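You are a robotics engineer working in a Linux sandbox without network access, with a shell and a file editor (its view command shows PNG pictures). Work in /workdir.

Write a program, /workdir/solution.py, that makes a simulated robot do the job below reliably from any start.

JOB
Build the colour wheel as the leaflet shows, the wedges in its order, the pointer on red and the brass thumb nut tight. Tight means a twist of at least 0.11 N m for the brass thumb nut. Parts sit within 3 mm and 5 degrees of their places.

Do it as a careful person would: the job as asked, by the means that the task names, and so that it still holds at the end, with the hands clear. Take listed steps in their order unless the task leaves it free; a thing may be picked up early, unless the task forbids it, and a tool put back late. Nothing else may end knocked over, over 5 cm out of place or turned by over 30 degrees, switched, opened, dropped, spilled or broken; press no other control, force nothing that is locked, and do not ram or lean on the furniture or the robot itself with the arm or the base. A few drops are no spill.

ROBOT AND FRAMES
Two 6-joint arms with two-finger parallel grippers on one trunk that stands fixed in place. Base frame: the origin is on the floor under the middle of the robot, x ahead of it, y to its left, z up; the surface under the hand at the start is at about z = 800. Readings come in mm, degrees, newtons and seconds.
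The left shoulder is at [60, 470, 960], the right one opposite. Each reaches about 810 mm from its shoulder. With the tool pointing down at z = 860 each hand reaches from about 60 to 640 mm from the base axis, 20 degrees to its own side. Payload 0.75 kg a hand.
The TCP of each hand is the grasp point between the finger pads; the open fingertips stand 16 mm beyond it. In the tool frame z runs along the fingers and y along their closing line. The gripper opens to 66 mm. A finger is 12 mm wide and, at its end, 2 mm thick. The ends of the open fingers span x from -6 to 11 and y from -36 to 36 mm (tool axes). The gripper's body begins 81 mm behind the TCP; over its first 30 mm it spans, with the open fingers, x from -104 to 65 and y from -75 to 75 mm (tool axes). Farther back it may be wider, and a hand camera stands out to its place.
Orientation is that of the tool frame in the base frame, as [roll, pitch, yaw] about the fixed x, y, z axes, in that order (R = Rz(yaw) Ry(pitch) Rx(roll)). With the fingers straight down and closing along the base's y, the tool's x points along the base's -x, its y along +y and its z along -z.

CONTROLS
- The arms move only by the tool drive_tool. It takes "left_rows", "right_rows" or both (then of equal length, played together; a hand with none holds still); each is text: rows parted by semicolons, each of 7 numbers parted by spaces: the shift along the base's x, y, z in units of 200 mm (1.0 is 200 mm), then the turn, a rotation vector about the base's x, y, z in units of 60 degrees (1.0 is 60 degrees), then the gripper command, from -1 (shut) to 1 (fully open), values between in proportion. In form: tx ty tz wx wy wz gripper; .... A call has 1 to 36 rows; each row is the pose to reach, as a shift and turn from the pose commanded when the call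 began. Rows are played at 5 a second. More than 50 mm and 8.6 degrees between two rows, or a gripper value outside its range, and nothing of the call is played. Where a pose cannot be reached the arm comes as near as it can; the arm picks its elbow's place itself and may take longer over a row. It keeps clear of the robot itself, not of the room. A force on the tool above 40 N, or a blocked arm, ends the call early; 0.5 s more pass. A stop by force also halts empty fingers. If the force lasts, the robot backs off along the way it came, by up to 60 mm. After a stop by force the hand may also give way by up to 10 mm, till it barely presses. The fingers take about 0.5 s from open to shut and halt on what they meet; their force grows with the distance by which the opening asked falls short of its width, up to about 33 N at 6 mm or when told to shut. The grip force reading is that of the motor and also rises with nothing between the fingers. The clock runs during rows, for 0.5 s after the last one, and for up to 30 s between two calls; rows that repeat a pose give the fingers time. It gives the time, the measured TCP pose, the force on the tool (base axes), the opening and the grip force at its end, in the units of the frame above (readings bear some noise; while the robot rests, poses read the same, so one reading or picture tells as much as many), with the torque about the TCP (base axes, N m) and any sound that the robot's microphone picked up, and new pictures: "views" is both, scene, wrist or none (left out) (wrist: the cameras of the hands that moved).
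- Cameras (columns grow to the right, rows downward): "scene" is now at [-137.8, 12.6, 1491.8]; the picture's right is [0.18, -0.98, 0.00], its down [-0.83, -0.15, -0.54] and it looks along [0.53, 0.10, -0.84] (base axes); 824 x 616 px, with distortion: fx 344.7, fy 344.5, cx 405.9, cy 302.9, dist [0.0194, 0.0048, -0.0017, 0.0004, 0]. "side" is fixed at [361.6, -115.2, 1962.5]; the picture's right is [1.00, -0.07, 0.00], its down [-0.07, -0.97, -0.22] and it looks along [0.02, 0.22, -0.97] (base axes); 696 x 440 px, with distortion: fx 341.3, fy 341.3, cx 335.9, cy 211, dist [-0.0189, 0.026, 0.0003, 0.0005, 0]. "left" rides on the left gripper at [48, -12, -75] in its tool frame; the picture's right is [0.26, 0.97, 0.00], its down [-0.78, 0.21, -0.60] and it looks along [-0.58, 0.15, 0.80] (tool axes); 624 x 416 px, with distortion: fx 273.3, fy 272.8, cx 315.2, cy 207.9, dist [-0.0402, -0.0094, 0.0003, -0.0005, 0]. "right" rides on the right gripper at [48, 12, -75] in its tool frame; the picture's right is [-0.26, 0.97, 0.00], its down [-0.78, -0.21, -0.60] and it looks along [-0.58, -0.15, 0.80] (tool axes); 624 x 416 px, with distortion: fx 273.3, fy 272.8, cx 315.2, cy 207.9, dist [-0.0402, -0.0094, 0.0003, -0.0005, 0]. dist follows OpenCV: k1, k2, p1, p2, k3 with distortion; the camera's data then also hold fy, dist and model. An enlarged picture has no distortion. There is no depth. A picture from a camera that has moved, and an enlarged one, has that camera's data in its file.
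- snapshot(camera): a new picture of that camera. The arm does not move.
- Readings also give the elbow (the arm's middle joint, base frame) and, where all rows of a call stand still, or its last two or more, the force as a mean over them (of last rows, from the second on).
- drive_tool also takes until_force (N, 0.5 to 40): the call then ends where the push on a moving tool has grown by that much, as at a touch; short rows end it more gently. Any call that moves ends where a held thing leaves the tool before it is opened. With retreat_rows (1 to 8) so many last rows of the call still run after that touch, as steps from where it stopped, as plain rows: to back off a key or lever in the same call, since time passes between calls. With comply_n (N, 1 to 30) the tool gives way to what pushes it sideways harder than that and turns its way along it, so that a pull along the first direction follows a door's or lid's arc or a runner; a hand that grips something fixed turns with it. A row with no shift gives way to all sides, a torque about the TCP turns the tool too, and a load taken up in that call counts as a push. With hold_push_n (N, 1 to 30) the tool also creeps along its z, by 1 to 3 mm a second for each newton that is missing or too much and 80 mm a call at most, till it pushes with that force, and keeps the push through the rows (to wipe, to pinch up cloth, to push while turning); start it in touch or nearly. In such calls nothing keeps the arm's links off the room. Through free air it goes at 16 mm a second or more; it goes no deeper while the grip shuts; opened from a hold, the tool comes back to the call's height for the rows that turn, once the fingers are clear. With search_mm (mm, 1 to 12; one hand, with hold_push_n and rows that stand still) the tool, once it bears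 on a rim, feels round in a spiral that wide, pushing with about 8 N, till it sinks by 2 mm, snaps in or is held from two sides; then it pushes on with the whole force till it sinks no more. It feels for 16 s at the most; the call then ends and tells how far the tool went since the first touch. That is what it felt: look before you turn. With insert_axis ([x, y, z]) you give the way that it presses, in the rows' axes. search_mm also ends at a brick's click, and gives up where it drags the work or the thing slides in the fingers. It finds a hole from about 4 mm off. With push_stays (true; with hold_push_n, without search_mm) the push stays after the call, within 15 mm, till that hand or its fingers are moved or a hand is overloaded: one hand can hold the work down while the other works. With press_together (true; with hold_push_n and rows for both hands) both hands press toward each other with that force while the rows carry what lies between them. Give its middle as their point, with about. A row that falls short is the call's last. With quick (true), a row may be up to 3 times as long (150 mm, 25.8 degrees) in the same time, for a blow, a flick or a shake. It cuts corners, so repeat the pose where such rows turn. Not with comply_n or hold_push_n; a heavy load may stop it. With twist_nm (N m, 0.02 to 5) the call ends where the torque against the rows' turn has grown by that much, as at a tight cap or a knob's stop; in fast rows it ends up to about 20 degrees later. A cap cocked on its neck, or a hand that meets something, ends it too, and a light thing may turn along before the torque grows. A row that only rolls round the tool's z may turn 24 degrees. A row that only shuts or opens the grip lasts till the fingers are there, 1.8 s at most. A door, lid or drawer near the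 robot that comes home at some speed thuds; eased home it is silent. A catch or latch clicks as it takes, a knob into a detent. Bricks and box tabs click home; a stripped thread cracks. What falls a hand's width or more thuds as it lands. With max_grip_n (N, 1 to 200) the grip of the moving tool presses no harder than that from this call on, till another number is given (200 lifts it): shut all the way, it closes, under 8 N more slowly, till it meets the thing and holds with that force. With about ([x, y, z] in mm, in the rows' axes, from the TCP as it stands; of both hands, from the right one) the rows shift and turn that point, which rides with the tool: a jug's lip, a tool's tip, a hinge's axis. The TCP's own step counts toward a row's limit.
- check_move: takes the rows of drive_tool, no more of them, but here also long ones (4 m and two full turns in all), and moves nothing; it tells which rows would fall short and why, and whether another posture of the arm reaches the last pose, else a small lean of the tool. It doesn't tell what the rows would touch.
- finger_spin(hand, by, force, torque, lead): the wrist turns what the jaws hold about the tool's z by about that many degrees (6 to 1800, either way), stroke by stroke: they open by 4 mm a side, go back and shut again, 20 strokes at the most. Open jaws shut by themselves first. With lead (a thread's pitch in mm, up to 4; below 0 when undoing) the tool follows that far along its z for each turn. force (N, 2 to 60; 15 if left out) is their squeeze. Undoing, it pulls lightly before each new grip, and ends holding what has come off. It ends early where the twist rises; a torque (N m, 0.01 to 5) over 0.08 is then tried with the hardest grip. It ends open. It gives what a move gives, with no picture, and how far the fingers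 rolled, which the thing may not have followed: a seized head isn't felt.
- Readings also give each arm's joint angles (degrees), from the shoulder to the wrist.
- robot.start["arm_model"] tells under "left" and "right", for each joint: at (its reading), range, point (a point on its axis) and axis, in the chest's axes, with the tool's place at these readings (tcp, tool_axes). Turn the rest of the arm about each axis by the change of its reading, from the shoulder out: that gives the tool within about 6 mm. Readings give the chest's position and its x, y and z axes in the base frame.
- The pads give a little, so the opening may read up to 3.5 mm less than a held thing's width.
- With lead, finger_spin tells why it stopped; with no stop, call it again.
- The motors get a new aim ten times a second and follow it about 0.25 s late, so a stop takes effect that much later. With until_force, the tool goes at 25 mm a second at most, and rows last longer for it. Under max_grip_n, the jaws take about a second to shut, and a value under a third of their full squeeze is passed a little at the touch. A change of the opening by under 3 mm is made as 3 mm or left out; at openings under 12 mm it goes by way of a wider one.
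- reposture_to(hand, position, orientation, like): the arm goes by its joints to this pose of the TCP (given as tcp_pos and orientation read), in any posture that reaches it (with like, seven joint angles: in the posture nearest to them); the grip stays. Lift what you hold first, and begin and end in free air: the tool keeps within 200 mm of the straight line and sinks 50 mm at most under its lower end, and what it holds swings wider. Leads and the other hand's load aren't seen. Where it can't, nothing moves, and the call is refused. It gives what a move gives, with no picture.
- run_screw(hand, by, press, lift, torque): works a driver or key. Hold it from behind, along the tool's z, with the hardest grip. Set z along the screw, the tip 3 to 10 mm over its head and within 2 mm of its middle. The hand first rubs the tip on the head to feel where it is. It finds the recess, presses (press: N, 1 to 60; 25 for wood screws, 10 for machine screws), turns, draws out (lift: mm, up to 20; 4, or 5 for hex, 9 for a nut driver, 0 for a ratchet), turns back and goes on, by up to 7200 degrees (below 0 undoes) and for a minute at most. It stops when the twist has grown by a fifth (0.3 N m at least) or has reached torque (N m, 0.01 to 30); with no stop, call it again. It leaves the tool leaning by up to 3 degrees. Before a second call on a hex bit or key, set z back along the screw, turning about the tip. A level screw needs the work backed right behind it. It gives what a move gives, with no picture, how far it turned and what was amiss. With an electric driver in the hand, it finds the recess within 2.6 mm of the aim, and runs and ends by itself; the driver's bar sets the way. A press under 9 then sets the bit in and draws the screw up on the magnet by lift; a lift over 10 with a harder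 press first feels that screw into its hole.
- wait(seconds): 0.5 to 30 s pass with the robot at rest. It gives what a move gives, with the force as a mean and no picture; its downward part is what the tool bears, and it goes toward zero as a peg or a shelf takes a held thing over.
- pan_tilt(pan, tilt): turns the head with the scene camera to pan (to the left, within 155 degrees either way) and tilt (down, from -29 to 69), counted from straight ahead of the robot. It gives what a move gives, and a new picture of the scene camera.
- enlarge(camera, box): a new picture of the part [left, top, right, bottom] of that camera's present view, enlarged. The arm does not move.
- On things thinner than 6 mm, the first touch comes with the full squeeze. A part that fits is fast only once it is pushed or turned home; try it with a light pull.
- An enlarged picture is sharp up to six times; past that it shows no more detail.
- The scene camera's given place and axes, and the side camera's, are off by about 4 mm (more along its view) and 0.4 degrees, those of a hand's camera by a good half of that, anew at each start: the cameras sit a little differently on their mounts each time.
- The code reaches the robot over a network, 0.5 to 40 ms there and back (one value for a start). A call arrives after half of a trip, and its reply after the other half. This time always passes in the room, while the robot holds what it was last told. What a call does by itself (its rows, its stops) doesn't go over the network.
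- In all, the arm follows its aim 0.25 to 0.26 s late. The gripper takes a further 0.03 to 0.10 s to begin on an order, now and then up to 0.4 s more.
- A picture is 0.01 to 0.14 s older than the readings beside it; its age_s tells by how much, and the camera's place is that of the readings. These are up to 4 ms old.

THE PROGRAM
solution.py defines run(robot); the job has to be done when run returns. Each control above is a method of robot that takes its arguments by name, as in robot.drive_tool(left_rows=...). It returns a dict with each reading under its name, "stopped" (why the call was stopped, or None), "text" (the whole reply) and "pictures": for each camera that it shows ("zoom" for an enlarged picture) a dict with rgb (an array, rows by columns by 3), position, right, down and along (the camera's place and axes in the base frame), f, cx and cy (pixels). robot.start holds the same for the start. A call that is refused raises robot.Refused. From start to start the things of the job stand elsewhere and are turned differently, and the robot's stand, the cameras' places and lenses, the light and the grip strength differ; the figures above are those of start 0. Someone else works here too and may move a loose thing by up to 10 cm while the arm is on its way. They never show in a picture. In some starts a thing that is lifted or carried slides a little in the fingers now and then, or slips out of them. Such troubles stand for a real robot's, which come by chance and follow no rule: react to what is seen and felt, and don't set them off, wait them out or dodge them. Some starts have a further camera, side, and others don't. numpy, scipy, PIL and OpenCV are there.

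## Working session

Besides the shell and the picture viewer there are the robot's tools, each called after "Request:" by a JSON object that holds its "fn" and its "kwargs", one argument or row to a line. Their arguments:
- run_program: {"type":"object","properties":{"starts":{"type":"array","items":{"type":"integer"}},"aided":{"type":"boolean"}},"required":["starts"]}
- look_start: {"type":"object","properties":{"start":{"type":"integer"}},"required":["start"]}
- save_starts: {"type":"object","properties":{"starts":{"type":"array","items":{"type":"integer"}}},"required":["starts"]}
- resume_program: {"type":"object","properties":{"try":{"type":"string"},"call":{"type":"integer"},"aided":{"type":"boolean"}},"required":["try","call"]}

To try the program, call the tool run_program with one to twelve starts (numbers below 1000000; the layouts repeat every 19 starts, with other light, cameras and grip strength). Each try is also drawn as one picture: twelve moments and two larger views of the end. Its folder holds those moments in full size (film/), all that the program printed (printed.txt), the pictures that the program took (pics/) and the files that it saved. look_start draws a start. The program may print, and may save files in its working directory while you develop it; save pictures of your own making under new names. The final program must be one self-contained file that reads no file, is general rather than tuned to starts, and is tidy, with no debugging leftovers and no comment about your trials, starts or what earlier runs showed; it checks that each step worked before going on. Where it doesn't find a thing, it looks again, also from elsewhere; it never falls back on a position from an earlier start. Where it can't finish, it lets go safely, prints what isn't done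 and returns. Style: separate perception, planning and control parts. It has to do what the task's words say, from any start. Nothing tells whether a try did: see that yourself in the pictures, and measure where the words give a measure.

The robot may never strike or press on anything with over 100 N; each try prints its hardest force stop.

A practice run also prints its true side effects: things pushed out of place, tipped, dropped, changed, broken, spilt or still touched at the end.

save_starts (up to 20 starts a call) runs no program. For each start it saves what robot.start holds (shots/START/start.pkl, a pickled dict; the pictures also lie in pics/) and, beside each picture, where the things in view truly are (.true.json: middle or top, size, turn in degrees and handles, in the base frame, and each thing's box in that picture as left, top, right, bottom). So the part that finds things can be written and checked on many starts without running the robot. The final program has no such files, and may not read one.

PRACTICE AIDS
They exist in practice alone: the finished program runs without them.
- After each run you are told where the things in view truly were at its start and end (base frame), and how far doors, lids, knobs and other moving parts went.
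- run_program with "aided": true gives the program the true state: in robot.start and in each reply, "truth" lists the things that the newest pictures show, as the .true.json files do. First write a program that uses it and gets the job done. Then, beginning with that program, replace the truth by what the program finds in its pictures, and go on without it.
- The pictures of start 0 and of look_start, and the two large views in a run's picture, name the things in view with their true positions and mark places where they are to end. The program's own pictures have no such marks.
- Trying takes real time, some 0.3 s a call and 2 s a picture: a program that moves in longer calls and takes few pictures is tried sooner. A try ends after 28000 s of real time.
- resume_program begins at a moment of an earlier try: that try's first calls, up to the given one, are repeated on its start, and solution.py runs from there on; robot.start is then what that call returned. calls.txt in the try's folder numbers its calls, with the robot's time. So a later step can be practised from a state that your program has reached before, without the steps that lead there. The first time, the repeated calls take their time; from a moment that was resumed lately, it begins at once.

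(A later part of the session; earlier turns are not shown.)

```bash
cd /workdir && sed -n 700,1250p solution.py
```

```text
    within = (np.all((places[:, :2] > WORK_AREA[0]) & (places[:, :2] < WORK_AREA[1]), axis=1)
              & ~view.hidden(places, []))
    return list(pixels[within][:count])


def merit_of(view, part, fit):
    """One figure, from 0 to 1, for how surely the fit shows the part."""
    share = ramp(colour_share(view, part, fit.pose) + 0.3 * fit.bore, 0.0, 0.55)
    return max(fit.support, (fit.support + fit.bore) / 2) * share * ramp(fit.count, 8, 30)


def upright(part, pose):
    """The same solid, with its z turned up where its symmetry allows."""
    if part.solid is not NUT and pose[2, 2] < 0:
        pose = pose @ turn([180, 0, 0])
    return shift(pose[:3, 3]) @ turn(swing(UP, pose[:3, 2])) if part.round else pose


def right_way_up(view, part, fit, sigma, covers=()):
    """The nut's head looks alike from both ends; its bore and its collar tell which is which."""
    if part.solid is not NUT or fit.support < 0.3 or fit.support + fit.bore > 1.4:
        return fit
    model, fits = model_of(part, covers), [fit]
    flipped = fit.pose @ turn([180, 0, 0])
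    guesses = [turn_about(flipped[:3, 3], lean * view.pose[:3, axis]) @ flipped
               for axis, lean in ((0, 0), (0, 9), (0, -9), (1, 9), (1, -9))]
    for _, pose in slide_search(view, model, guesses, int(3 * view.scale(flipped[:3, 3])) + 1, 4)[:2]:
        fits.append(refine(view, model, pose, 16, pose, sigma))
    return max(fits, key=lambda fit: fit.support + 0.6 * fit.bore)


def best_fit(view, part, guesses, window, sigma, covers=(), keep=4):
    """Search around the guesses and refine the most promising; gives the merit and the fit."""
    model, best = model_of(part, covers), (0.0, Fit(guesses[0]))
    scale = view.scale(guesses[0][:3, 3])
    slack = int(np.clip(round(1.2 * scale), 1, 4))
    for _, pose in slide_search(view, model, guesses, int(window * scale) + 1, slack)[:keep]:
        fit = refine(view, model, pose, 3.0 * slack + 1, pose, sigma)
        merit = merit_of(view, part, fit)
        if merit > best[0]:
            best = merit, fit
    fit = right_way_up(view, part, best[1], sigma, covers)
    fit.pose = upright(part, fit.pose)
    return merit_of(view, part, fit), fit


def lying(view, part, pixel, attitude, level):
    """The pose in that attitude which rests on the level and shows at the pixel."""
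    return shift(view.on_level(pixel, level - part.solid.lowest(attitude))[0]) @ attitude


def detect(view, part, scene, thorough=False):
    """Look for a part anywhere in the picture; gives the merit and the fit."""
    best = (0.0, None)
    for pixel in blobs(view, part, 6 if thorough else 4):
        level = BOARD_Z
        for _ in range(2):
            level = scene.level_at(view.on_level(pixel, level + 10)[0])
        guesses = [lying(view, part, pixel, attitude, level) for attitude in attitudes(part, thorough)]
        found = best_fit(view, part, guesses, 28 if part.solid is POINTER else 16,
                         [30, 30, 5, 12, 12, 12], keep=8 if thorough else 4)
        best = max(best, found, key=lambda result: result[0])
        if best[0] > 0.72:
            break
    return best


def detect_tray(view):
    """Find the tray by the pattern of its pale walls, as seen from straight above."""
    step, z = 2.0, BOARD_Z + PLATE + WALL
    xs, ys = (np.arange(low - 100, high + 100, step) for low, high in WORK_AREA.T)
    grid = np.stack(np.meshgrid(xs, ys, [z], indexing="ij"), axis=-1).reshape(-1, 3)
    pixels = view.project(grid).reshape(len(xs), len(ys), 2)
    above = sample(view.tones[..., 0], pixels)
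    above = (above - cv2.GaussianBlur(above, (0, 0), 4)).clip(-0.3, 0.3) * view.inside(pixels)
    best = (-np.inf, None)
    for yaw in range(-21, 22, 3):
        pattern = np.zeros((105, 105), np.float32)
        for point in apply(turn_z(yaw), TRAY.points - 1.5 * TRAY.second) / step + 52:
            pattern[int(round(point[0])), int(round(point[1]))] = 1
        pattern = cv2.GaussianBlur(pattern, (0, 0), 0.8) - cv2.GaussianBlur(pattern, (0, 0), 4)
        score = cv2.matchTemplate(above.astype(np.float32), pattern, cv2.TM_CCORR)
        i, j = np.unravel_index(score.argmax(), score.shape)
        if score.max() > best[0]:
            best = score.max(), shift(xs[i + 52], ys[j + 52], z - WALL) @ turn_z(yaw)
    return best[1]


def turned_by_colours(view, scene, tray):
    """Of the tray's eight like turns, the one that its wedges bear out, else the one it had."""
    before = 0.0 if scene.tray is None else yaw_of(scene.tray)
    wedges = [part for part in scene.parts if part.solid is WEDGE and part.on_tray is not None]
    return max((tray @ turn_z(45 * i) for i in range(8)),
               key=lambda pose: sum(colour_share(view, part, pose @ part.on_tray) for part in wedges)
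               - abs(wrap(yaw_of(pose) - before)) / 300)


def flattened(pose, z):
    return shift(*pose[:2, 3], z) @ turn_z(yaw_of(levelled(pose)))


def fit_flat(view, model, pose, window, turns):
    """Fit something that lies flat at a known height, anywhere in a window around a pose."""
    scale, z = view.scale(pose[:3, 3]), pose[2, 3]
    found = slide_search(view, model, [pose @ turn_z(yaw) for yaw in turns], int(window * scale) + 1, 2)
    guesses = [shift(view.on_level(view.project(guess[:3, 3]), z)[0] - guess[:3, 3]) @ guess
               for _, guess in found[:3]]
    fits = [refine(view, model, guess, 9, guess, [9, 9, 4, 1, 1, 5]) for guess in guesses + [pose]]
    return max(fits, key=lambda fit: fit.support)


# =============================================================================
# Perception: following the fingers, the tray and the parts
# =============================================================================

def finger_edges(gap):
    """Points, tangents and outward directions of the finger edges that a hand camera sees."""
    outward = np.where(np.abs(FINGER.tangents[:, :1]) > 0.9, UP,
                       np.where(FINGER.points[:, :1] < 0, [-1.0, 0, 0], [1.0, 1.0, 0]))
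    edges = Edges(FINGER.points, FINGER.tangents, outward, FINGER.kinds)
    both = [edges.moved(pose) for pose in finger_poses(np.eye(4), gap)]
    return [np.vstack([getattr(side, field) for side in both])
            for field in ("points", "tangents", "outward")]


def find_mount(view, mount, gap):
    """Correct the camera's place on the gripper by where the fingers show in its picture."""
    bright = np.log(view.image.max(axis=2) + 25.0)
    points, tangents, outward = finger_edges(gap)

    def pixels_at(offset, nudge=0.0):
        return view.project(apply(view.pose @ inverse(mount), points - offset + nudge))

    run = unit(pixels_at(0.0, 0.1 * tangents) - pixels_at(0.0))
    normals = np.column_stack([run[:, 1], -run[:, 0]])
    normals *= np.sign(np.sum((pixels_at(0.0, 0.1 * outward) - pixels_at(0.0)) * normals, 1))[:, None]
    best = np.zeros(3)
    for step, count, width in ((1.0, 8, 2.5), (0.4, 3, 1.2), (0.15, 3, 1.0)):
        blurred = cv2.GaussianBlur(bright, (0, 0), width / 2)
        grid = best + step * np.array(list(itertools.product(range(-count, count + 1), repeat=3)))
        pixels = np.array([pixels_at(offset) for offset in grid])
        rise = sample(blurred, pixels + width * normals) - sample(blurred, pixels - width * normals)
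        score = (rise / (np.abs(rise) + 0.4)).mean(axis=1)
        best = grid[score.argmax()]
    return shift(best) @ mount, score.max()


def track_tray(view, scene, covers=(), window=8.0):
    """Fit the tray, with what is on it, near where it is believed to be."""
    model, sigma = scene.wheel(covers), [30, 30, 30, 8, 8, 8]
    fits = [refine(view, model, scene.tray, 7, scene.tray, [3, 3, 2, 0.8, 0.8, 1.0])]
    if fits[0].support < 0.78 or window > 10:
        guesses = [shift(0, 0, z) @ turn_about(view.eye, yaw * UP) @ scene.tray
                   for yaw in ((0, -3, 3, -6, 6) if window > 10 else (0,)) for z in (0, -6, 6)]
        found = slide_search(view, model, guesses, int(2 * window * view.scale(scene.tray[:3, 3])), 4)
        fits += [refine(view, model, refine(view, model, pose, 14, pose, sigma).pose, 4, pose, sigma)
                 for _, pose in found[:3]]
    return max(fits, key=lambda fit: fit.support)


def follow_tray(view, scene):
    """Fit the tray after it may have been dragged a little on the board."""
    model, sigma = scene.wheel(), [20, 20, 1.0, 0.5, 0.5, 6]
    guesses = [scene.tray @ turn_z(yaw) for yaw in range(-9, 5, 2)]
    found = slide_search(view, model, guesses, int(14 * view.scale(scene.tray[:3, 3])), 3)
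    return max((refine(view, model, pose, 10, scene.tray, sigma)
                for pose in [scene.tray] + [pose for _, pose in found[:3]]), key=lambda fit: fit.support)


def track_part(view, part, pose, window, covers=()):
    """Fit a part near where it is believed to be; gives the merit and the fit."""
    middle = pose[:3, 3]
    if part.solid is NUT:
        guesses = [pose] + [shift(middle) @ attitude for attitude in attitudes(part, False)]
    elif window < 8:
        guesses = [pose]
    else:
        guesses = [shift(depth * unit(middle - view.eye)) @ turn_about(middle, yaw * UP) @ pose
                   for depth in (0, -9, 9) for yaw in ((0,) if part.round else (0, -7, 7))]
    return best_fit(view, part, guesses, window, [20, 20, 10, 8, 8, 8], covers,
                    keep=8 if part.solid is NUT else 3)


def track_held(view, part, tool, held, search):
    """Fit a part in the fingers; its pose is counted in the tool's frame."""
    view, sigma = view.seen_from(tool), [6, 1, 6, 3, 8, 4]

    def fitted(pose, reach):
        fit = refine(view, model_of(part), pose, reach, shift(0, -pose[1, 3], 0) @ pose, sigma)
        fit = right_way_up(view, part, fit, sigma)
        fit.pose = same_way_round(part, fit.pose, held)
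        return merit_of(view, part, fit) * ramp(abs(fit.pose[1, 3]), 6, 2), fit

    def best_of(results):
        return max(results, key=lambda result: result[0] + 0.03 * (result is results[0]))

    def leant(pose, lean):
        return turn_about([PAD_X, 0, 5], [0, lean, 0]) @ pose

    best = fitted(held, 8)
    if search or best[1].support < 0.7:
        guesses = [shift(0, 0, depth) @ leant(held, lean)
                   for depth in (-4, 0, 4, 9, 14) for lean in (0, -8, 8, -18, 18)]
        found = slide_search(view, model_of(part), guesses, int(9 * view.scale(held[:3, 3])), 3)
        best = best_of([best] + [fitted(pose, 10) for _, pose in found[:5]])
    if part.solid is WEDGE:
        best = best_of([best] + [fitted(leant(best[1].pose, lean), 5) for lean in (0, -4, 4, -8, 8)])
    return best


def same_way_round(part, pose, like):
    """For a round part, the pose spun about its axis to be most like another."""
    if not part.round:
        return pose
    return make_pose(turn(swing(like[:3, 2], pose[:3, 2]))[:3, :3] @ like[:3, :3], pose[:3, 3])


def misfit(view, part, pose, like):
    """By how many mm, across the line of sight, two poses of a part differ at the most."""
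    points = np.zeros((1, 3)) if part.round else part.solid.corners
    gaps = view.project(apply(pose, points)) - view.project(apply(like, points))
    return np.linalg.norm(gaps, axis=1).max() / view.scale(like[:3, 3])


def seen_on_tray(view, scene, part, tray, tolerance=3.3):
    """A part's pose on the tray if it is in its place, else None.

    The pointer may be turned in its place, and the nut may stand higher on the thread.
    """
    covers = [(TRAY, tray)] + [(other.solid, tray @ other.on_tray) for other in scene.parts
                               if other is not part and other.on_tray is not None]
    places, window, sigma = [part.seat], 5.0, [4, 4, 3, 4, 4, 4]
    if part.solid is POINTER:
        places = [turn_z(yaw) @ part.seat for yaw in range(0, 360, 4)]
        window, sigma = 2.5, [2, 2, 2, 2, 2, 6]
    elif part.solid is NUT:
        places = [shift(0, 0, z) @ part.seat for z in np.arange(0, THREAD_LENGTH + 2, 1.5)]
        window, sigma = 4.0, [2, 2, 4, 1, 1, 1]
    merit, fit = best_fit(view, part, [tray @ place for place in places], window, sigma, covers)
    found = inverse(tray) @ fit.pose
    if part.solid is POINTER:
        places = [turn_z(yaw_of(found)) @ part.seat]
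    off, rise = min((misfit(view, part, fit.pose, tray @ place), abs((found - place)[2, 3]))
                    for place in places)
    shows = merit > 0.4 or (fit.support > 0.7 and fit.count >= 15)
    tolerance, most_tilt = (tolerance, 1.35 * tolerance) if part.solid is WEDGE else (3.5, 90.0)
    if not shows or off > tolerance or rise > 6.0 or tilt_of(found) > most_tilt:
        return None
    return shift(found[:3, 3]) if part.solid is NUT else places[0]


# =============================================================================
# Planning: what an arm can reach
# =============================================================================

DOWN = make_pose(np.diag([-1.0, 1.0, -1.0]))


def lean_of(tools):
    """How far the fingers are from pointing straight down."""
    return np.degrees(np.arccos(np.clip(-tools[..., 2, 2], -1.0, 1.0)))


class Kinematics:
    """One arm: waist, shoulder, elbow, forearm roll, wrist pitch and wrist roll.

    Angles are counted so that zero is the arm stretched straight up. The motors' readings
    miss the tool's true pose by an error that turns with the waist.
    """

    def __init__(self, model, chest):
        real = [i for i, axis in enumerate(model["axis"]) if np.any(axis)]
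        points = np.array(model["point"], float)[real] + chest
        upper = points[2] - points[1]
        self.shoulder = points[1]
        self.upper = np.linalg.norm(upper)
        self.fore = np.linalg.norm(points[4] - points[2])
        self.hand = np.linalg.norm(np.add(model["tcp"], chest) - points[4])
        mirror = np.sign(model["axis"][0][2])
        ahead = heading(mirror * model["at"][0])
        crank = np.degrees(np.arctan2(upper @ ahead, upper[2])) - model["at"][1]
        limits = (np.array(model["range"], float)[real].T * [mirror, 1, 1, mirror, 1, mirror]
                  + [0, crank, -crank, 0, 0, 0])
        self.low, self.high = limits.min(axis=0), limits.max(axis=0)
        self.low[4] = 12.0
        self.turn_error, self.shift_error = self.confirmed = np.eye(3), np.zeros(3)

    def forward(self, angles):
        pose = shift(self.shoulder)
        lengths = (0, self.upper, self.fore, 0, self.hand, 0)
        for angle, axis, length in zip(angles, (2, 1, 1, 2, 1, 2), lengths):
            pose = pose @ turn(np.eye(3)[axis] * angle) @ shift(0, 0, length)
        return pose

    def wrist(self, poses):
        return poses[..., :3, 3] - self.hand * poses[..., :3, 2] - self.shoulder

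    def solve(self, poses):
        """Joint angles for poses as the motors read them, elbow up."""
        x, y, z = np.moveaxis(self.wrist(poses), -1, 0)
        cosine = np.clip((x * x + y * y + z * z - self.upper ** 2 - self.fore ** 2)
                         / (2 * self.upper * self.fore), -1, 1)
        waist, elbow = np.arctan2(y, x), np.arccos(cosine)
        shoulder = (np.arctan2(np.hypot(x, y), z)
                    - np.arctan2(self.fore * np.sin(elbow), self.upper + self.fore * cosine))
        pitch = shoulder + elbow
        side = np.stack([-np.sin(waist), np.cos(waist), 0 * waist], axis=-1)
        along = np.stack([np.cos(waist) * np.sin(pitch), np.sin(waist) * np.sin(pitch),
                          np.cos(pitch)], axis=-1)
        r = np.stack([np.cross(side, along), side, along], axis=-2) @ poses[..., :3, :3]
        return np.degrees(np.stack(
            [waist, shoulder, elbow, np.arctan2(r[..., 1, 2], r[..., 0, 2]),
             np.arccos(np.clip(r[..., 2, 2], -1, 1)), np.arctan2(r[..., 2, 1], -r[..., 2, 0])], -1))

    def waist_axes(self, poses):
        ahead = unit((poses[..., :3, 3] - self.shoulder) * [1, 1, 0])
        return np.stack([ahead, np.cross(UP, ahead), UP + 0 * ahead], axis=-1)

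    def offset(self, poses, axes, turn_error, shift_error):
        moved = np.array(poses)
        moved[..., :3, :3] = axes @ turn_error @ np.swapaxes(axes, -1, -2) @ poses[..., :3, :3]
        moved[..., :3, 3] += axes @ shift_error
        return moved

    def as_read(self, poses):
        return self.offset(poses, self.waist_axes(poses), self.turn_error.T, -self.shift_error)

    def posture(self, poses):
        """Joint angles that truly put the tool at these poses."""
        return self.solve(self.as_read(poses))

    def truly(self, read):
        pose = read
        for _ in range(3):
            pose = self.offset(read, self.waist_axes(pose), self.turn_error, self.shift_error)
        return pose

    def calibrate(self, read, pose):
        """Take it that the tool is at this pose when the motors read so."""
        axes = self.waist_axes(pose)
        self.turn_error = axes.T @ pose[:3, :3] @ read[:3, :3].T @ axes
        self.shift_error = axes.T @ (pose[:3, 3] - read[:3, 3])

    def is_plausible(self):
        """Whether the error is still of the size that the arm itself can have."""
        turn_error, shift_error = self.confirmed
        return (np.linalg.norm(self.shift_error - shift_error) < 24
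                and np.linalg.norm(rotvec_of(self.turn_error @ turn_error.T)) < 10)

    def confirm(self):
        self.confirmed = self.turn_error, self.shift_error

    def revert(self):
        self.turn_error, self.shift_error = self.confirmed

    def spare_reach(self, poses):
        return self.upper + self.fore - np.linalg.norm(self.wrist(self.as_read(poses)), axis=-1)

    def strain(self, poses):
        """A cost for working at these poses: infinite where the arm cannot."""
        spare, lean = self.spare_reach(poses), lean_of(poses)
        angles = self.posture(poses)
        room = np.minimum(angles - self.low, self.high - angles).min(axis=-1)
        cost = (lean / 30) ** 2 + 1.5 * ramp(spare, 35, 10) ** 2 + ramp(room, 25, 6) ** 2
        return np.where((spare > 10) & (room > 6) & (lean < 52), cost, np.inf)

    def within_reach(self, pose, spare=12.0):
        """The pose, leant back toward the shoulder as far as the arm needs."""
        axis = self.waist_axes(pose)[:, 1]
        for lean in np.arange(0.0, 60.0, 0.5):
            leant = turn_about(pose[:3, 3], -lean * axis) @ pose
            if self.spare_reach(leant) >= spare:
                break
        return leant


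# =============================================================================
# Planning: grasps, places and routes
# =============================================================================

class Scene:
    """Where things are believed to be."""

    def __init__(self):
        self.parts = kit()
        self.tray = self.board = None

    def pose_of(self, part):
        return part.pose if part.on_tray is None else self.tray @ part.on_tray

    def obstacles(self, but=None):
        return [(TRAY, self.tray)] + [(part.solid, self.pose_of(part)) for part in self.parts
                                      if part is not but and self.pose_of(part) is not None]

    def level_at(self, point):
        """Height of what a loose thing at that place would lie on."""
        solids = [(BOARD.hulls[0], self.board), (TRAY.hulls[0], self.tray)]
        solids += [(part.solid.hulls[0], self.pose_of(part)) for part in self.parts
                   if part.on_tray is not None]
        return max([TABLE_Z] + [apply(pose, hull.corners)[:, 2].max() for hull, pose in solids
                                if hull.distance(apply(inverse(pose), [*point[:2], pose[2, 3]])) < 0])

    def off_board(self, points):
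        """How far the points lie beside the board (below zero over it)."""
        return (np.abs(apply(inverse(self.board), points)[..., :2]) - BOARD_SIZE[:2] / 2).max(axis=-1)

    def over_tray(self, part):
        """Whether a part that is not in its place lies on the tray."""
        return bool(np.linalg.norm((part.pose - self.tray)[:2, 3]) < TRAY_APOTHEM)

    def wheel(self, covers=()):
        """The tray with all that has been put on it."""
        return Model([(None, TRAY, np.eye(4))] + [(part.name, part.solid, part.on_tray)
                     for part in self.parts if part.on_tray is not None], covers)


def clearance(tool, gap, obstacles):
    """About how far the gripper stays from the obstacles."""
    fingers, least = finger_poses(tool, gap), np.inf
    corners = np.vstack([apply(finger, FINGER.corners) for finger in fingers])
    for solid, pose in obstacles:
        distance = np.linalg.norm(pose[:2, 3] - tool[:2, 3]) - solid.radius
        if distance < 220:
            least = min(least, BODY.distance(apply(inverse(tool) @ pose, solid.corners)).min() - 4)
        if distance < 90:
            least = min(least, solid.distance(apply(inverse(pose), corners)).min(),
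                        *(FINGER.distance(apply(inverse(finger) @ pose, solid.probes)).min()
                          for finger in fingers))
    return min(least, apply(tool, BODY.corners)[:, 2].min() - BOARD_Z - 10)


def fingertips(tool, gap):
    return np.vstack([apply(finger, FINGER_TIP) for finger in finger_poses(tool, gap)])


def lowest_finger(tool, gap):
    return fingertips(tool, gap)[:, 2].min()


class Grasp:
    """A way to hold a part: the tool's pose in the part's frame."""

    def __init__(self, solid, tool, width, cost=0.0):
        self.tool, self.width, self.cost = tool, width, cost
        self.firm = solid is not WEDGE or abs(tool[1, 1]) < 0.5
        self.by_tip = solid is POINTER and apply(tool, [PAD_X, 0, TIP_Z - 6])[0] > 38


def grip_lines(solid):
    """Where a part can be pinched: middle, direction, width, deepest fingertip and cost."""
    if solid is WEDGE:
        return [((0, 0, 4.5), heading(a), WEDGE_LENGTH, -1.5, 0.0) for a in (0, 180)] + [
            ((0, 0, 0), side * UP, WEDGE_HEIGHT, -np.inf, 2.0) for side in (1, -1)]
    if solid is POINTER:
        pinches = ((-23.5, 0, 18.0, 0.0), (0, 0, 30.0, 0.2), (0, 25, 30.0, 0.7),
                   (0, -25, 30.0, 0.7), (27, 0, 14.0, 1.5), (46, 0, 8.5, 2.5))
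        return [((x, 0, 1.5), heading(a + aslant), width, -3.5, cost + 0.3 * (a > 0))
                for x, aslant, width, cost in pinches for a in (90, -90)] + [
            ((x, 0, 0), side * UP, POINTER_HEIGHT, -np.inf, 2.0) for x in (-20, 16) for side in (1, -1)]
    if solid is HUB:
        return [((0, 0, 4), heading(90), 2 * HUB_RADIUS, -3.0, 0.0)]
    return [((0, 0, -1.5), heading(90), 2 * NUT_RADIUS, -7.5, 0.0)]


def grasps_of(solid):
    """Each grip line, with the tool leant around it in steps."""
    grasps = []
    for middle, closing, width, deepest, cost in grip_lines(solid):
        along = -UP if abs(closing[2]) < 0.5 else heading(0)
        upright_tool = make_pose(np.column_stack([np.cross(closing, along), closing, along]), middle)
        for lean in np.arange(-180.0, 180.0, 5.0):
            pad_x = 2.5 if solid is NUT else PAD_X
            tool = upright_tool @ turn([0, lean, 0]) @ shift(-pad_x, 0, 6.0 - TIP_Z)
            tool[2, 3] += max(deepest - lowest_finger(tool, width), 0.0)
            grasps.append(Grasp(solid, tool, width, cost))
    return grasps


def slant_grasps():
    """Grips on a wedge's slanting sides, which hold by friction alone and only serve to fetch it."""
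    width = 2 * WEDGE_NARROW + WEDGE_LENGTH * np.tan(np.pi / 8)
    fingers = np.linspace(FINGER_TIP, FINGER_WAIST, 37).reshape(-1, 3)
    grasps = []
    for yaw, lean in itertools.product((0, 180), range(-45, 46, 5)):
        tool = turn_z(yaw) @ DOWN @ turn([0, lean, 0])
        tool[2, 3] = -1.5 - lowest_finger(tool, width)
        points = apply(tool, fingers)
        tool[0, 3] = 5.0 - points[points[:, 2] < WEDGE_HEIGHT / 2, 0].max()
        grasps.append(Grasp(WEDGE, tool, width, 6.0))
    return grasps


GRASPS = {solid: grasps_of(solid) for solid in (WEDGE, HUB, POINTER, NUT)}
GRASPS[WEDGE] += slant_grasps()
RIGHTS_ITSELF = {WEDGE: 45.0, HUB: 35.0, POINTER: 60.0, NUT: 60.0}
YAWS = np.array([turn_z(yaw) for yaw in range(0, 360, 15)])
REGRASP_COST = 2.0


def wedge_entry(tilt, outward=0.0, raised_by=0.0):
    """A wedge relative to its seat, with its wide end tilted up about the narrow one."""
    edge = np.array([-WEDGE_LENGTH / 2, 0, -WEDGE_HEIGHT / 2])
    return shift(outward, 0, raised_by) @ turn_about(edge, [0, -tilt, 0])


def entry_play(tilt):
    """How far outside its seat a wedge can dip into its pocket, at that tilt."""
    return 4.0 if tilt < 7 else 6.0


def entries(part):
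    """Poses, relative to its seat, in which a part can be put in, and their costs."""
    if part.solid is WEDGE:
        tilts, costs = (10, 4, 14, 18), (0.0, 1.0, 0.8, 3.0)
        return np.array([wedge_entry(tilt, entry_play(tilt)) for tilt in tilts]), np.array(costs)
    poses = YAWS if part.round else np.eye(4)[None]
    return poses, np.zeros(len(poses))


def clockwise_room(possible):
    """From each of the YAWS, how far one can turn clockwise through the possible ones."""
    runs = np.cumprod([np.roll(possible, steps) for steps in range(14)], axis=0).sum(axis=0)
    return np.maximum(runs - 1, 0) * 360.0 / len(YAWS)


class Step:
    """One carry: which arm takes the part how, and where it puts it."""

    def __init__(self, cost=np.inf, **fields):
        self.cost = cost
        self.arm = self.grasp = self.take = self.gap = self.entry = self.sweep = self.spot = None
        self.__dict__.update(fields)

    def then(self, cost, **fields):
        return Step(**{**self.__dict__, **fields, "cost": self.cost + cost})


def cheapest(steps):
    return min(steps, key=lambda step: step.cost, default=Step())


def by_cost(costs, count):
    """Indices of the lowest finite costs, in rising order."""
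    order = np.argsort(costs, axis=None)[:count]
    return [np.unravel_index(i, costs.shape) for i in order if np.isfinite(costs.flat[i])]


class Planner:
    """Chooses how to get one part from where it is to its seat."""

    def __init__(self, scene, arms, part):
```

```bash
cd /workdir && sed -n 1250,1760p solution.py
```

```text
    def __init__(self, scene, arms, part):
        self.scene, self.arms, self.part = scene, arms, part
        self.obstacles = scene.obstacles(but=part)
        self._seatings = {}

    def picking(self, arm, grasp, like=None):
        """The best way for that arm to get that grasp on the part, in a posture like a given one."""
        pose = self.part.pose
        notches = np.array([0, 1, -1, 2, -2])
        skews = notches * (16 if grasp.by_tip else 7)
        pad = [0, 0, TIP_Z - 6]
        spins = YAWS if self.part.round else np.eye(4)[None]
        tools = pose @ spins[:, None] @ grasp.tool @ np.array([turn_about(pad, [s, 0, 0]) for s in skews])
        if lean_of(tools).min() > 52:
            return Step()
        costs = arm.kin.strain(tools) + notches ** 2 + grasp.cost + self.repetition(tools)
        costs += self.part.round * (tools[..., 2, 1] / 0.3) ** 2
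        if like is not None:
            costs[np.abs(arm.kin.posture(tools) - arm.kin.posture(like)).max(axis=-1) > 40] = np.inf
        floor, best = self.part.solid.lowest(pose) + 1.2, Step()
        for index in by_cost(costs, 30):
            for play, penalty in ((18, 0.0), (12, 0.4), (7, 1.5)):
                if costs[index] + penalty >= best.cost:
                    break
                gap = min(grasp.width + play, FULL_GAP)
                lift = max(floor - lowest_finger(tools[index], gap), 0.0)
                take = shift(lift * UP) @ tools[index]
                room = clearance(take, gap, self.obstacles)
                if lift < 5 and room > -2:
                    cost = (costs[index] + penalty + (lift / 2.5) ** 2 + 4 * ramp(room, 4, -2) ** 2
                            + self.stubbing(take, gap, pose))
                    best = cheapest([best, Step(cost, arm=arm, grasp=grasp, take=take, gap=gap)])
        return best

    def repetition(self, tools):
        """A cost for closing the fingers as in an earlier take that came to nothing."""
        return sum(3.0 * ramp(np.abs(tools[..., :3, 1] @ take[:3, 1]), 0.93, 0.99)
                   * ramp(np.linalg.norm(tools[..., :3, 3] - take[:3, 3], axis=-1), 30, 15)
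                   for take in self.part.takes)

    def stubbing(self, tool, gap, pose):
        """A cost for fingertips that may meet the board's edge, or whatever lies beside it."""
        level, overhang = self.part.solid.lowest(pose), self.scene.off_board(pose[:3, 3])
        if overhang > 0 or (overhang > -40 and tilt_of(pose) > 4):
            level = np.clip(BOARD_Z, level + 2, level + BOARD_SIZE[2])
        tips = fingertips(tool, gap)
        off, height = self.scene.off_board(tips), tips[:, 2] - level
        if -20 < overhang < 3 and 12 < tilt_of(pose) < 45:
            off += 3 - overhang  # A part tips over the edge only if its middle lies beyond it.
        return 4.0 * max((ramp(off, 8, -2) * ramp(height, 0.5, -4)).max(),
                         (ramp(off, 11, 26) * ramp(height, 10, -2)).max())

    def seating(self, arm, grasp):
        """The best way to put the part on its seat with that grasp."""
        if not grasp.firm or grasp.by_tip:
            return Step()
        if (arm, grasp) not in self._seatings:
            poses, costs = entries(self.part)
            tools = self.scene.tray @ self.part.seat @ poses @ grasp.tool
            costs = costs + arm.kin.strain(tools)
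            sweeps = np.zeros(len(costs))
            if self.part.solid is NUT:
                sweeps = clockwise_room(np.isfinite(costs))
                costs = costs * 0.3 + (lean_of(tools) / 20) ** 2 + 6 * ramp(sweeps, 150, 0) ** 2
            clear = (Step(costs[index], entry=poses[index], sweep=sweeps[index])
                     for index in by_cost(costs, 12)
                     if clearance(tools[index], grasp.width + 8, self.obstacles) > 0.5)
            self._seatings[arm, grasp] = next(clear, Step())
        return self._seatings[arm, grasp]

    def spots(self):
        """Level poses on the free stretches of the board, by place and by yaw."""
        solid, spots = self.part.solid, []
        size = 25.0 if solid is POINTER else solid.radius
        for x, y in itertools.product(np.arange(-80, 81, 20), np.arange(-360, 361, 20)):
            place = apply(self.scene.board, [x, y, BOARD_SIZE[2] / 2 - solid.lowest(np.eye(4))])
            if all(other.distance(apply(inverse(pose), [[*place[:2], pose[2, 3]]]))[0] > 0.7 * size + 6
                   for other, pose in self.obstacles):
                spots.append(shift(place) @ YAWS)
        return np.array(spots)

    def onward(self, spots):
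        """For each spot, the cost of taking the part from there to its seat, and by what grasp."""
        costs, ways = np.full(spots.shape[:2], np.inf), np.empty(spots.shape[:2], object)
        for arm, grasp in itertools.product(self.arms, GRASPS[self.part.solid]):
            if lean_of(grasp.tool) < 46 and np.isfinite(self.seating(arm, grasp).cost):
                cost = arm.kin.strain(spots @ grasp.tool) + grasp.cost + self.seating(arm, grasp).cost
                if self.part.round:
                    cost[:] = cost.min(axis=1, keepdims=True)
                ways[cost < costs] = Step(arm=arm, grasp=grasp)
                costs = np.minimum(costs, cost)
        return costs, ways

    def releases(self, grasp):
        """Attitudes in which to let go of the part on the board, and their costs."""
        lean, limit = lean_of(grasp.tool), RIGHTS_ITSELF[self.part.solid]
        for tilt in (0, 15, 30, 45, 60, 90, 120):
            if 0 <= lean - tilt < 50:
                attitude = turn(tilt * unit(np.cross(grasp.tool[:3, 2], -UP)))
                rise = self.part.solid.lowest(np.eye(4)) - self.part.solid.lowest(attitude)
                yield shift(rise * UP) @ attitude, (tilt / 25) ** 2 + 8.0 * (tilt > limit)

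    def by_the_board(self, holds, ceiling):
        """The best way to set the part down, to be taken again by a better grasp."""
        spots = self.spots()
        if not len(spots):
            return Step()
        onward, ways = self.onward(spots)
        onward = np.minimum(onward, 30.0) + REGRASP_COST * (1 + self.part.set_downs)
        options = []
        for hold in sorted(holds, key=lambda hold: hold.cost)[:40]:
            for release, cost in self.releases(hold.grasp):
                if hold.cost + cost + onward.min() < ceiling:
                    costs = cost + onward + hold.arm.kin.strain(spots @ (release @ hold.grasp.tool))
                    options += [(hold.then(costs[index], spot=spots[index] @ release), index)
                                for index in by_cost(costs, 60)]
        best = Step(ceiling)
        for step, index in sorted(options, key=lambda option: option[0].cost)[:400]:
            if step.cost >= best.cost:
                break
            if self.has_room(step.spot, step.grasp):
                way = ways[index]
                crowded = way and not self.part.round and not self.has_room(spots[index], way.grasp)
                best = cheapest([best, step.then(6.0 if crowded else 0.0)])
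        return best if best.arm else Step()

    def has_room(self, pose, grasp):
        points = apply(pose, self.part.solid.probes)
        return (all(solid.distance(apply(inverse(other), points)).min() > 8
                    for solid, other in self.obstacles)
                and clearance(pose @ grasp.tool, grasp.width + 16, self.obstacles) > 5)

    def finish(self, holds):
        """Straight to the seat if that is easy, else by way of the board."""
        seatings = [self.seating(hold.arm, hold.grasp) for hold in holds]
        direct = cheapest(hold.then(seating.cost, entry=seating.entry, sweep=seating.sweep)
                          for hold, seating in zip(holds, seatings))
        if direct.cost < REGRASP_COST + 1.0:
            return direct
        return cheapest([direct, self.by_the_board(holds, direct.cost)])

    def free_spot(self, arm):
        """A place on the board that is near the tool and well away from everything."""
        places = [apply(self.scene.board, [x, y, 0])
                  for x in range(-40, 61, 20) for y in range(-360, 361, 20)]

        def cost(place):
            room = min(np.linalg.norm(pose[:2, 3] - place[:2]) - solid.radius
                       for solid, pose in self.obstacles)
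            lean = lean_of(arm.kin.within_reach(shift(place + 40 * UP) @ DOWN))
            return np.linalg.norm(place - arm.tool[:3, 3]) / 10 + lean + 3 * max(60 - room, 0)
        return min(places, key=cost)

    def nudging(self, pose):
        """The best way to shut the fingers around the pointer's tip, when it is at that pose."""
        steps = []
        for arm, yaw, lean in itertools.product(self.arms, (0, 180), range(-40, 41, 5)):
            tool = (pose @ shift(44, 0, 0) @ turn_z(yaw) @ DOWN
                    @ turn([0, lean, 0]) @ shift(-PAD_X, 0, 3 - TIP_Z))
            if clearance(tool, 50, self.obstacles) > 2:
                steps.append(Step(float(arm.kin.strain(tool)), arm=arm, take=tool))
        best = cheapest(steps)
        return best if np.isfinite(best.cost) else Step()

    def from_rest(self):
        holds = [self.picking(arm, grasp) for arm in self.arms for grasp in GRASPS[self.part.solid]]
        return self.finish([hold for hold in holds if hold.arm])

    def from_hand(self, arm, grasp):
        return self.finish([Step(0.0, arm=arm, grasp=grasp)])


def route(kin, start, goal, load, obstacles):
    """Poses from start to goal that carry the load's points low, but over all in the way."""
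    first, last = kin.posture(np.array([start, goal]))
    count = int(max(np.linalg.norm(goal[:3, 3] - start[:3, 3]) / 8, np.abs(last - first).max() / 3)) + 2
    path = [make_pose(kin.truly(kin.forward(first + share * (last - first)))[:3, :3],
                      start[:3, 3] + share * (goal[:3, 3] - start[:3, 3]))
            for share in np.linspace(0, 1, count)]
    points = np.array([apply(pose, load) for pose in path])
    floor = np.full(points.shape[:2], BOARD_Z + 32.0)
    for solid, pose in obstacles:
        for hull in solid.hulls:
            corners = apply(pose, hull.corners)
            middle = corners[:, :2].mean(axis=0)
            radius = np.linalg.norm(corners[:, :2] - middle, axis=1).max()
            over = np.linalg.norm(points[..., :2] - middle, axis=-1) < radius + 18
            floor[over] = np.maximum(floor[over], corners[:, 2].max() + 11)
    lifts = np.maximum((floor - points[..., 2]).max(axis=1), 0.0)
    steps = np.arange(count)
    lifts = (lifts[None] - 6.0 * np.abs(steps[:, None] - steps[None])).max(axis=1)
    lifted = [kin.within_reach(shift(lift * UP) @ pose, 8.0) for lift, pose in zip(lifts, path)]
    return lifted + [goal]


def berth(scene, kin):
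    """Where to slide the tray, a short way, so that this arm can stand upright over the post."""
    toward = unit((kin.shoulder - scene.tray[:3, 3]) * [1, 1, 0])
    loose = [apply(part.pose, part.solid.probes) for part in scene.parts
             if part.on_tray is None and part.pose is not None]
    tray = scene.tray
    for _ in range(8):
        nearer = shift(5.0 * toward) @ tray
        if (lean_of(upright_over(kin, apply(tray, POST_TOP * UP), 0)) < 0.5
                or any(TRAY.distance(apply(inverse(nearer), points)).min() < 20 for points in loose)):
            break
        tray = nearer
    return tray


def upright_over(kin, point, wrist, spare=14.0):
    """The tool with its origin at a point, as upright as the arm can be there, at that wrist roll."""
    raised_tool = kin.within_reach(shift(point + 16 * UP) @ DOWN, spare)
    tool = make_pose(raised_tool[:3, :3], point)
    return tool @ turn_z(wrist - kin.posture(tool)[5])


# =============================================================================
# Control: one arm
# =============================================================================

class Trouble(Exception):
    """A step did not go as planned."""


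class Arm:
    """Moves one soft arm accurately, and looks through its camera."""

    LEAST_STEP = np.array([0.03, 0.03, 0.06, 0.10, 0.10, 0.15])
    SCATTER = np.array([0.07, 0.10, 0.15, 0.12, 0.12, 0.12])

    def __init__(self, robot, name):
        self.robot, self.name = robot, name
        self.kin = Kinematics(robot.start["arm_model"][name],
                              np.array(robot.start["chest position"]))
        self.side = np.sign(self.kin.shoulder[1])
        self.note(robot.start)
        self.lens = View(robot.start["pictures"][name])
        self.mount = self.given_mount = inverse(self.read) @ self.lens.pose
        self.grip = 1.0
        self.lag_trim = np.zeros((2, 6))
        self.lose_aim()

    def note(self, reply):
        turned = Rotation.from_euler("xyz", reply[self.name + "_orientation"], degrees=True)
        self.read = make_pose(turned.as_matrix(), reply[self.name + "_tcp_pos"])
        self.gap = reply[self.name + "_finger_gap"]
        self.reply = reply

    @property
    def tool(self):
        return self.kin.truly(self.read)

    def look(self, around=None, radius=0.0):
        """A picture of the hand's camera; enlarged around a point, if one is given."""
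        if around is None:
            picture = self.robot.snapshot(camera=self.name)["pictures"][self.name]
        else:
            points = around + radius * np.vstack([np.eye(3), -np.eye(3)])
            box = self.lens.box(apply(self.lens.pose @ inverse(self.tool @ self.mount), points))
            picture = self.robot.enlarge(camera=self.name, box=box)["pictures"]["zoom"]
        view = View(picture)
        self.read = view.pose @ inverse(self.given_mount)
        self.place(view)
        return view

    def place(self, view):
        """Put a picture just taken where the camera is believed to be."""
        view.pose = self.tool @ self.mount
        view.covers = [(FINGER, pose) for pose in finger_poses(self.tool, self.gap)]

    def lag(self, angles):
        """How far each joint's aim has to be ahead of it, going backward and going forward."""
        _, shoulder, elbow = np.radians(angles[:3])
        reach = self.kin.upper * np.sin(shoulder) + self.kin.fore * np.sin(shoulder + elbow)
        return self.lag_trim + [[-0.13, -0.15 - 0.005 * reach, -0.8, -0.18, -0.22, -0.17],
                                [0.13, 0.4 - 0.0014 * reach, 0.1, 0.18, 0.18, 0.17]]

    def lose_aim(self):
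        angles = self.kin.solve(self.read)
        self.aim, self.aim_known = self.kin.forward(angles + self.lag(angles).mean(axis=0)), False

    def regain_aim(self):
        """Give the motors an absolute aim, since rows only ever count from the last one."""
        self.lose_aim()
        euler = Rotation.from_matrix(self.aim[:3, :3]).as_euler("xyz", degrees=True)
        self.note(self.robot.reposture_to(hand=self.name, position=self.aim[:3, 3].tolist(),
                                          orientation=euler.tolist(),
                                          like=self.reply[self.name + "_joint angles"]))
        self.aim_known = True

    def play(self, aims, turn_limit=8.4, **options):
        """Send aims as rows, in as many calls as they need."""
        rows, last = [], self.aim
        for aim in aims:
            move, rotvec = difference(aim, last)
            count = int(max(np.linalg.norm(move) / 48, np.linalg.norm(rotvec) / turn_limit)) + 1
            rows += [blend(last, aim, (i + 1) / count) for i in range(count)]
            last = aim
        for first in range(0, len(rows), 36):
            batch = rows[first:first + 36]
            text = ";".join(" ".join(f"{v:.6f}" for v in (*move / 200, *rotvec / 60, self.grip))
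                            for move, rotvec in (difference(row, self.aim) for row in batch))
            self.note(self.robot.drive_tool(**{self.name + "_rows": text}, **options))
            self.aim = batch[-1]
            short = [key for key in self.reply if "out of reach" in key]
            if self.reply["stopped"] or short:
                self.aim, self.aim_known = self.read, False
                raise Trouble(f"the {self.name} arm stopped early: {self.reply['stopped'] or short[0]}")

    def steer(self, targets, free=True):
        """Take the joints through these angles, each aimed ahead by its friction and its load."""
        start, aim = self.kin.solve(self.read), self.kin.solve(self.aim)
        at, way, aims, joints = start, np.full(6, -1), [], np.arange(6)
        for angles in targets:
            moves = np.abs(angles - at) > self.LEAST_STEP
            way = np.where(moves, angles > at, way)
            lag = self.lag(angles)[way, joints]
            if not aims:
                aims.append(np.where(moves, aim + 0.85 * (at + lag - aim), aim))
            at, aim = np.where(moves, angles, at), np.where(moves, angles + lag, aim)
            aims.append(aim)
        self.play([self.kin.forward(angles) for angles in aims + [aim]])
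        if free and self.aim_known:
            miss = np.clip(at - self.kin.solve(self.read), -0.5, 0.5)
            self.lag_trim[way, joints] += 0.4 * miss * (way >= 0)
            self.lag_trim = np.clip(self.lag_trim, -6 * self.SCATTER, 6 * self.SCATTER)

    def follow(self, path, speed, free=True):
        """Go along a path of poses at up to so many millimetres a row, easing in and out."""
        path = [self.tool, *path]
        spans = [max(np.linalg.norm(move), 4.5 * np.linalg.norm(rotvec), 1e-6)
                 for move, rotvec in map(difference, path[1:], path)]
        marks, done, poses = np.r_[0, np.cumsum(spans)], 0.0, []
        while done < marks[-1]:
            left = marks[-1] - done
            done = min(done + min(speed, 3.0 + done, 1.2 + 0.55 * left), marks[-1])
            i = min(np.searchsorted(marks, done, side="right"), len(spans)) - 1
            poses.append(blend(path[i], path[i + 1], (done - marks[i]) / spans[i]))
        self.steer(self.kin.posture(np.array(poses)), free)

    def line(self, goal, speed=8.0, free=True):
        self.follow([goal], speed, free)

    def settle(self, goal, tolerance=0.7, tries=5, weights=(1.0, 1.0, 0.45, 0.7, 0.7, 1.1)):
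        """Work the tool onto the goal with the fewest joints, since each moves only in jerks."""
        weights = np.array(weights)
        for _ in range(tries):
            error = weights * np.concatenate(difference(goal, self.tool))
            if np.linalg.norm(error) < 1.3 * tolerance and np.linalg.norm(error[:2]) < tolerance:
                return
            angles = self.kin.solve(self.read)
            slopes = weights[:, None] * np.column_stack([np.concatenate(difference(
                self.kin.truly(self.kin.forward(angles + 0.1 * unit_step)), self.tool)) / 0.1
                for unit_step in np.eye(6)])
            noise = np.square(slopes * self.SCATTER).sum(axis=0)
            choices = []
            for used in np.array(list(itertools.product((0, 1), repeat=6))[1:]):
                step = np.linalg.solve((slopes * used).T @ (slopes * used) + 0.02 * np.eye(6),
                                       (slopes * used).T @ error)
                step *= np.abs(step) > self.LEAST_STEP
                if step.any():
                    choices.append((np.sum((error - slopes @ step) ** 2) + noise @ (step != 0), step))
            if not choices:
                return
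            self.steer([angles + min(choices, key=lambda choice: choice[0])[1]])

    def bear(self, push):
        """Without moving, aim the shoulder so many mm beyond where the tool would start to sink."""
        angles = self.kin.solve(self.read)
        lag = self.lag(angles)
        aim = angles + lag.mean(axis=0)
        reach = np.linalg.norm((self.read[:3, 3] - self.kin.shoulder)[:2])
        aim[1] = angles[1] + lag[1, 1] + np.degrees(push / reach)
        self.play([self.kin.forward(aim)])

    def set_gap(self, gap):
        self.grip = float(np.clip(2 * gap / FULL_GAP - 1, -1, 1))
        self.play([self.aim] * 2)

    def shut(self, force=200):
        self.grip = -1.0
        self.play([self.aim] * 2, max_grip_n=force)

    def rise(self, height):
        self.line(self.kin.within_reach(shift(height * UP) @ self.tool, 9.0))

    def roll(self, angle, step, **options):
        """Turn the wrist alone, so many degrees a row."""
        count = int(abs(angle) / step) + 1
        self.play([self.aim @ turn_z(angle * (i + 1) / count) for i in range(count)], 23.5, **options)

    def roll_to(self, wrist):
        self.roll(wrist - self.kin.solve(self.aim)[5], 23)

    def wind(self, angle, twist):
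        """Roll until the twist has grown by so much; tells whether it has."""
        try:
            self.roll(angle, 20, twist_nm=twist)
        except Trouble:
            if "torque" not in str(self.reply["stopped"]):
                raise
            return True
        return False

    def twist(self):
        """The torque with which the wrist, at rest, presses clockwise."""
        readings = []
        for _ in range(2):
            self.play([self.aim] * 2)
            readings.append(-self.read[:3, 2] @ self.reply[self.name + "_torque"])
        return np.mean(readings)


# =============================================================================
# Control: going to look
# =============================================================================

class Station:
    """The robot at the bench: moves one arm at a time, and keeps the scene up to date."""

    def __init__(self, robot):
        self.robot = robot
        self.scene = Scene()
        self.arms = [Arm(robot, "left"), Arm(robot, "right")]
        self.busy = None
        self.load = self.held = None
        self.calibrated = []

    def travel(self, arm, goal):
        if self.busy is not arm:
            self.park()
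            arm.regain_aim()  # A stop of one arm shifts the aim of the resting one too.
        self.busy = arm
        points = [apply(finger, FINGER.corners) for finger in finger_poses(np.eye(4), arm.gap)]
        points.append(BODY.corners)
        if self.load:
            points.append(apply(self.held, self.load.solid.corners))
        obstacles = [] if self.scene.tray is None else self.scene.obstacles(but=self.load)
        goal = arm.kin.within_reach(goal, 9.0)
        arm.follow(route(arm.kin, arm.tool, goal, np.vstack(points), obstacles), 30.0)

    def park(self):
        """Take the working arm out of the way of the head and the other arm."""
        if self.busy:
            self.travel(self.busy, shift(260, 520 * self.busy.side, 1090) @ DOWN)
        if not self.load:
            self.busy = None

    def nearest_arm(self, point):
        return min(self.arms, key=lambda arm: np.linalg.norm(arm.kin.shoulder - point))

    def look_from_above(self, arm, point, height):
        toward = bearing(point - arm.kin.shoulder)
        self.travel(arm, shift(point - height / 2 * heading(toward) + height * UP) @ turn_z(toward) @ DOWN)
        return arm.look()

    # --- with the head ------------------------------------------------------

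    def look_ahead(self, pan=0):
        self.park()
        return View(self.robot.pan_tilt(pan=pan, tilt=50)["pictures"]["scene"])

    def zoom(self, head, middle, half_size):
        corners = [middle + np.multiply(half_size, signs) for signs in itertools.product((-1, 1), repeat=3)]
        return View(self.robot.enlarge(camera="scene", box=head.box(corners))["pictures"]["zoom"])

    def tray_guesses(self, head):
        if self.scene.tray is not None:
            yield self.scene.tray
        yield detect_tray(head)
        if self.scene.tray is not None:
            view = self.zoom(head, self.scene.tray[:3, 3], (220, 220, 0))
            yield fit_flat(view, self.scene.wheel(), self.scene.tray, 120, range(-40, 41, 5)).pose

    def find_tray(self):
        """Find the tray with the head; gives the whole view, a close one and the tray's pose in it."""
        wheel = self.scene.wheel()
        for pan in (0, 20, -20):
            head, best = self.look_ahead(pan), (None, Fit(None))
            for guess in self.tray_guesses(head):
                view = self.zoom(head, guess[:3, 3] + 15 * UP, (115, 115, 15))
                fit = fit_flat(view, wheel, guess, 20, range(-15, 16, 3))
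                fit = fit_flat(view, wheel, turned_by_colours(view, self.scene, fit.pose), 4, (0,))
                best = max(best, (view, fit), key=lambda found: found[1].support)
                if fit.support > 0.66:
                    break
            view, fit = best
            if fit.support > 0.5:
                self.note_tray(flattened(fit.pose, BOARD_Z + PLATE))
                return head, view, fit.pose
        raise Trouble("the base is not to be seen")

    def note_tray(self, tray):
        """The hands are calibrated on the tray, which holds only if it has stayed in its place."""
        move, rotvec = difference(tray, tray if self.scene.tray is None else self.scene.tray)
        moved = np.linalg.norm(move) > 4.0 or np.linalg.norm(rotvec) > 2.0
        for arm in self.arms:
            arm.kin.revert() if moved else arm.kin.confirm()
        self.scene.tray, self.calibrated = tray, [] if moved else self.calibrated

    def survey(self):
        """Find the tray and the board with the head; gives the head's view."""
        scene = self.scene
        head = self.find_tray()[0]
        guess = scene.board
        if guess is None:
            guess = scene.board = shift(*scene.tray[:2, 3], BOARD_Z - BOARD_SIZE[2] / 2)
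        view = self.zoom(head, guess[:3, 3], (190, 490, 0))
        board = Model([(None, BOARD, np.eye(4))], [(TRAY, scene.tray)])
        fit = fit_flat(view, board, guess, 105, (-2, 0, 2))
```

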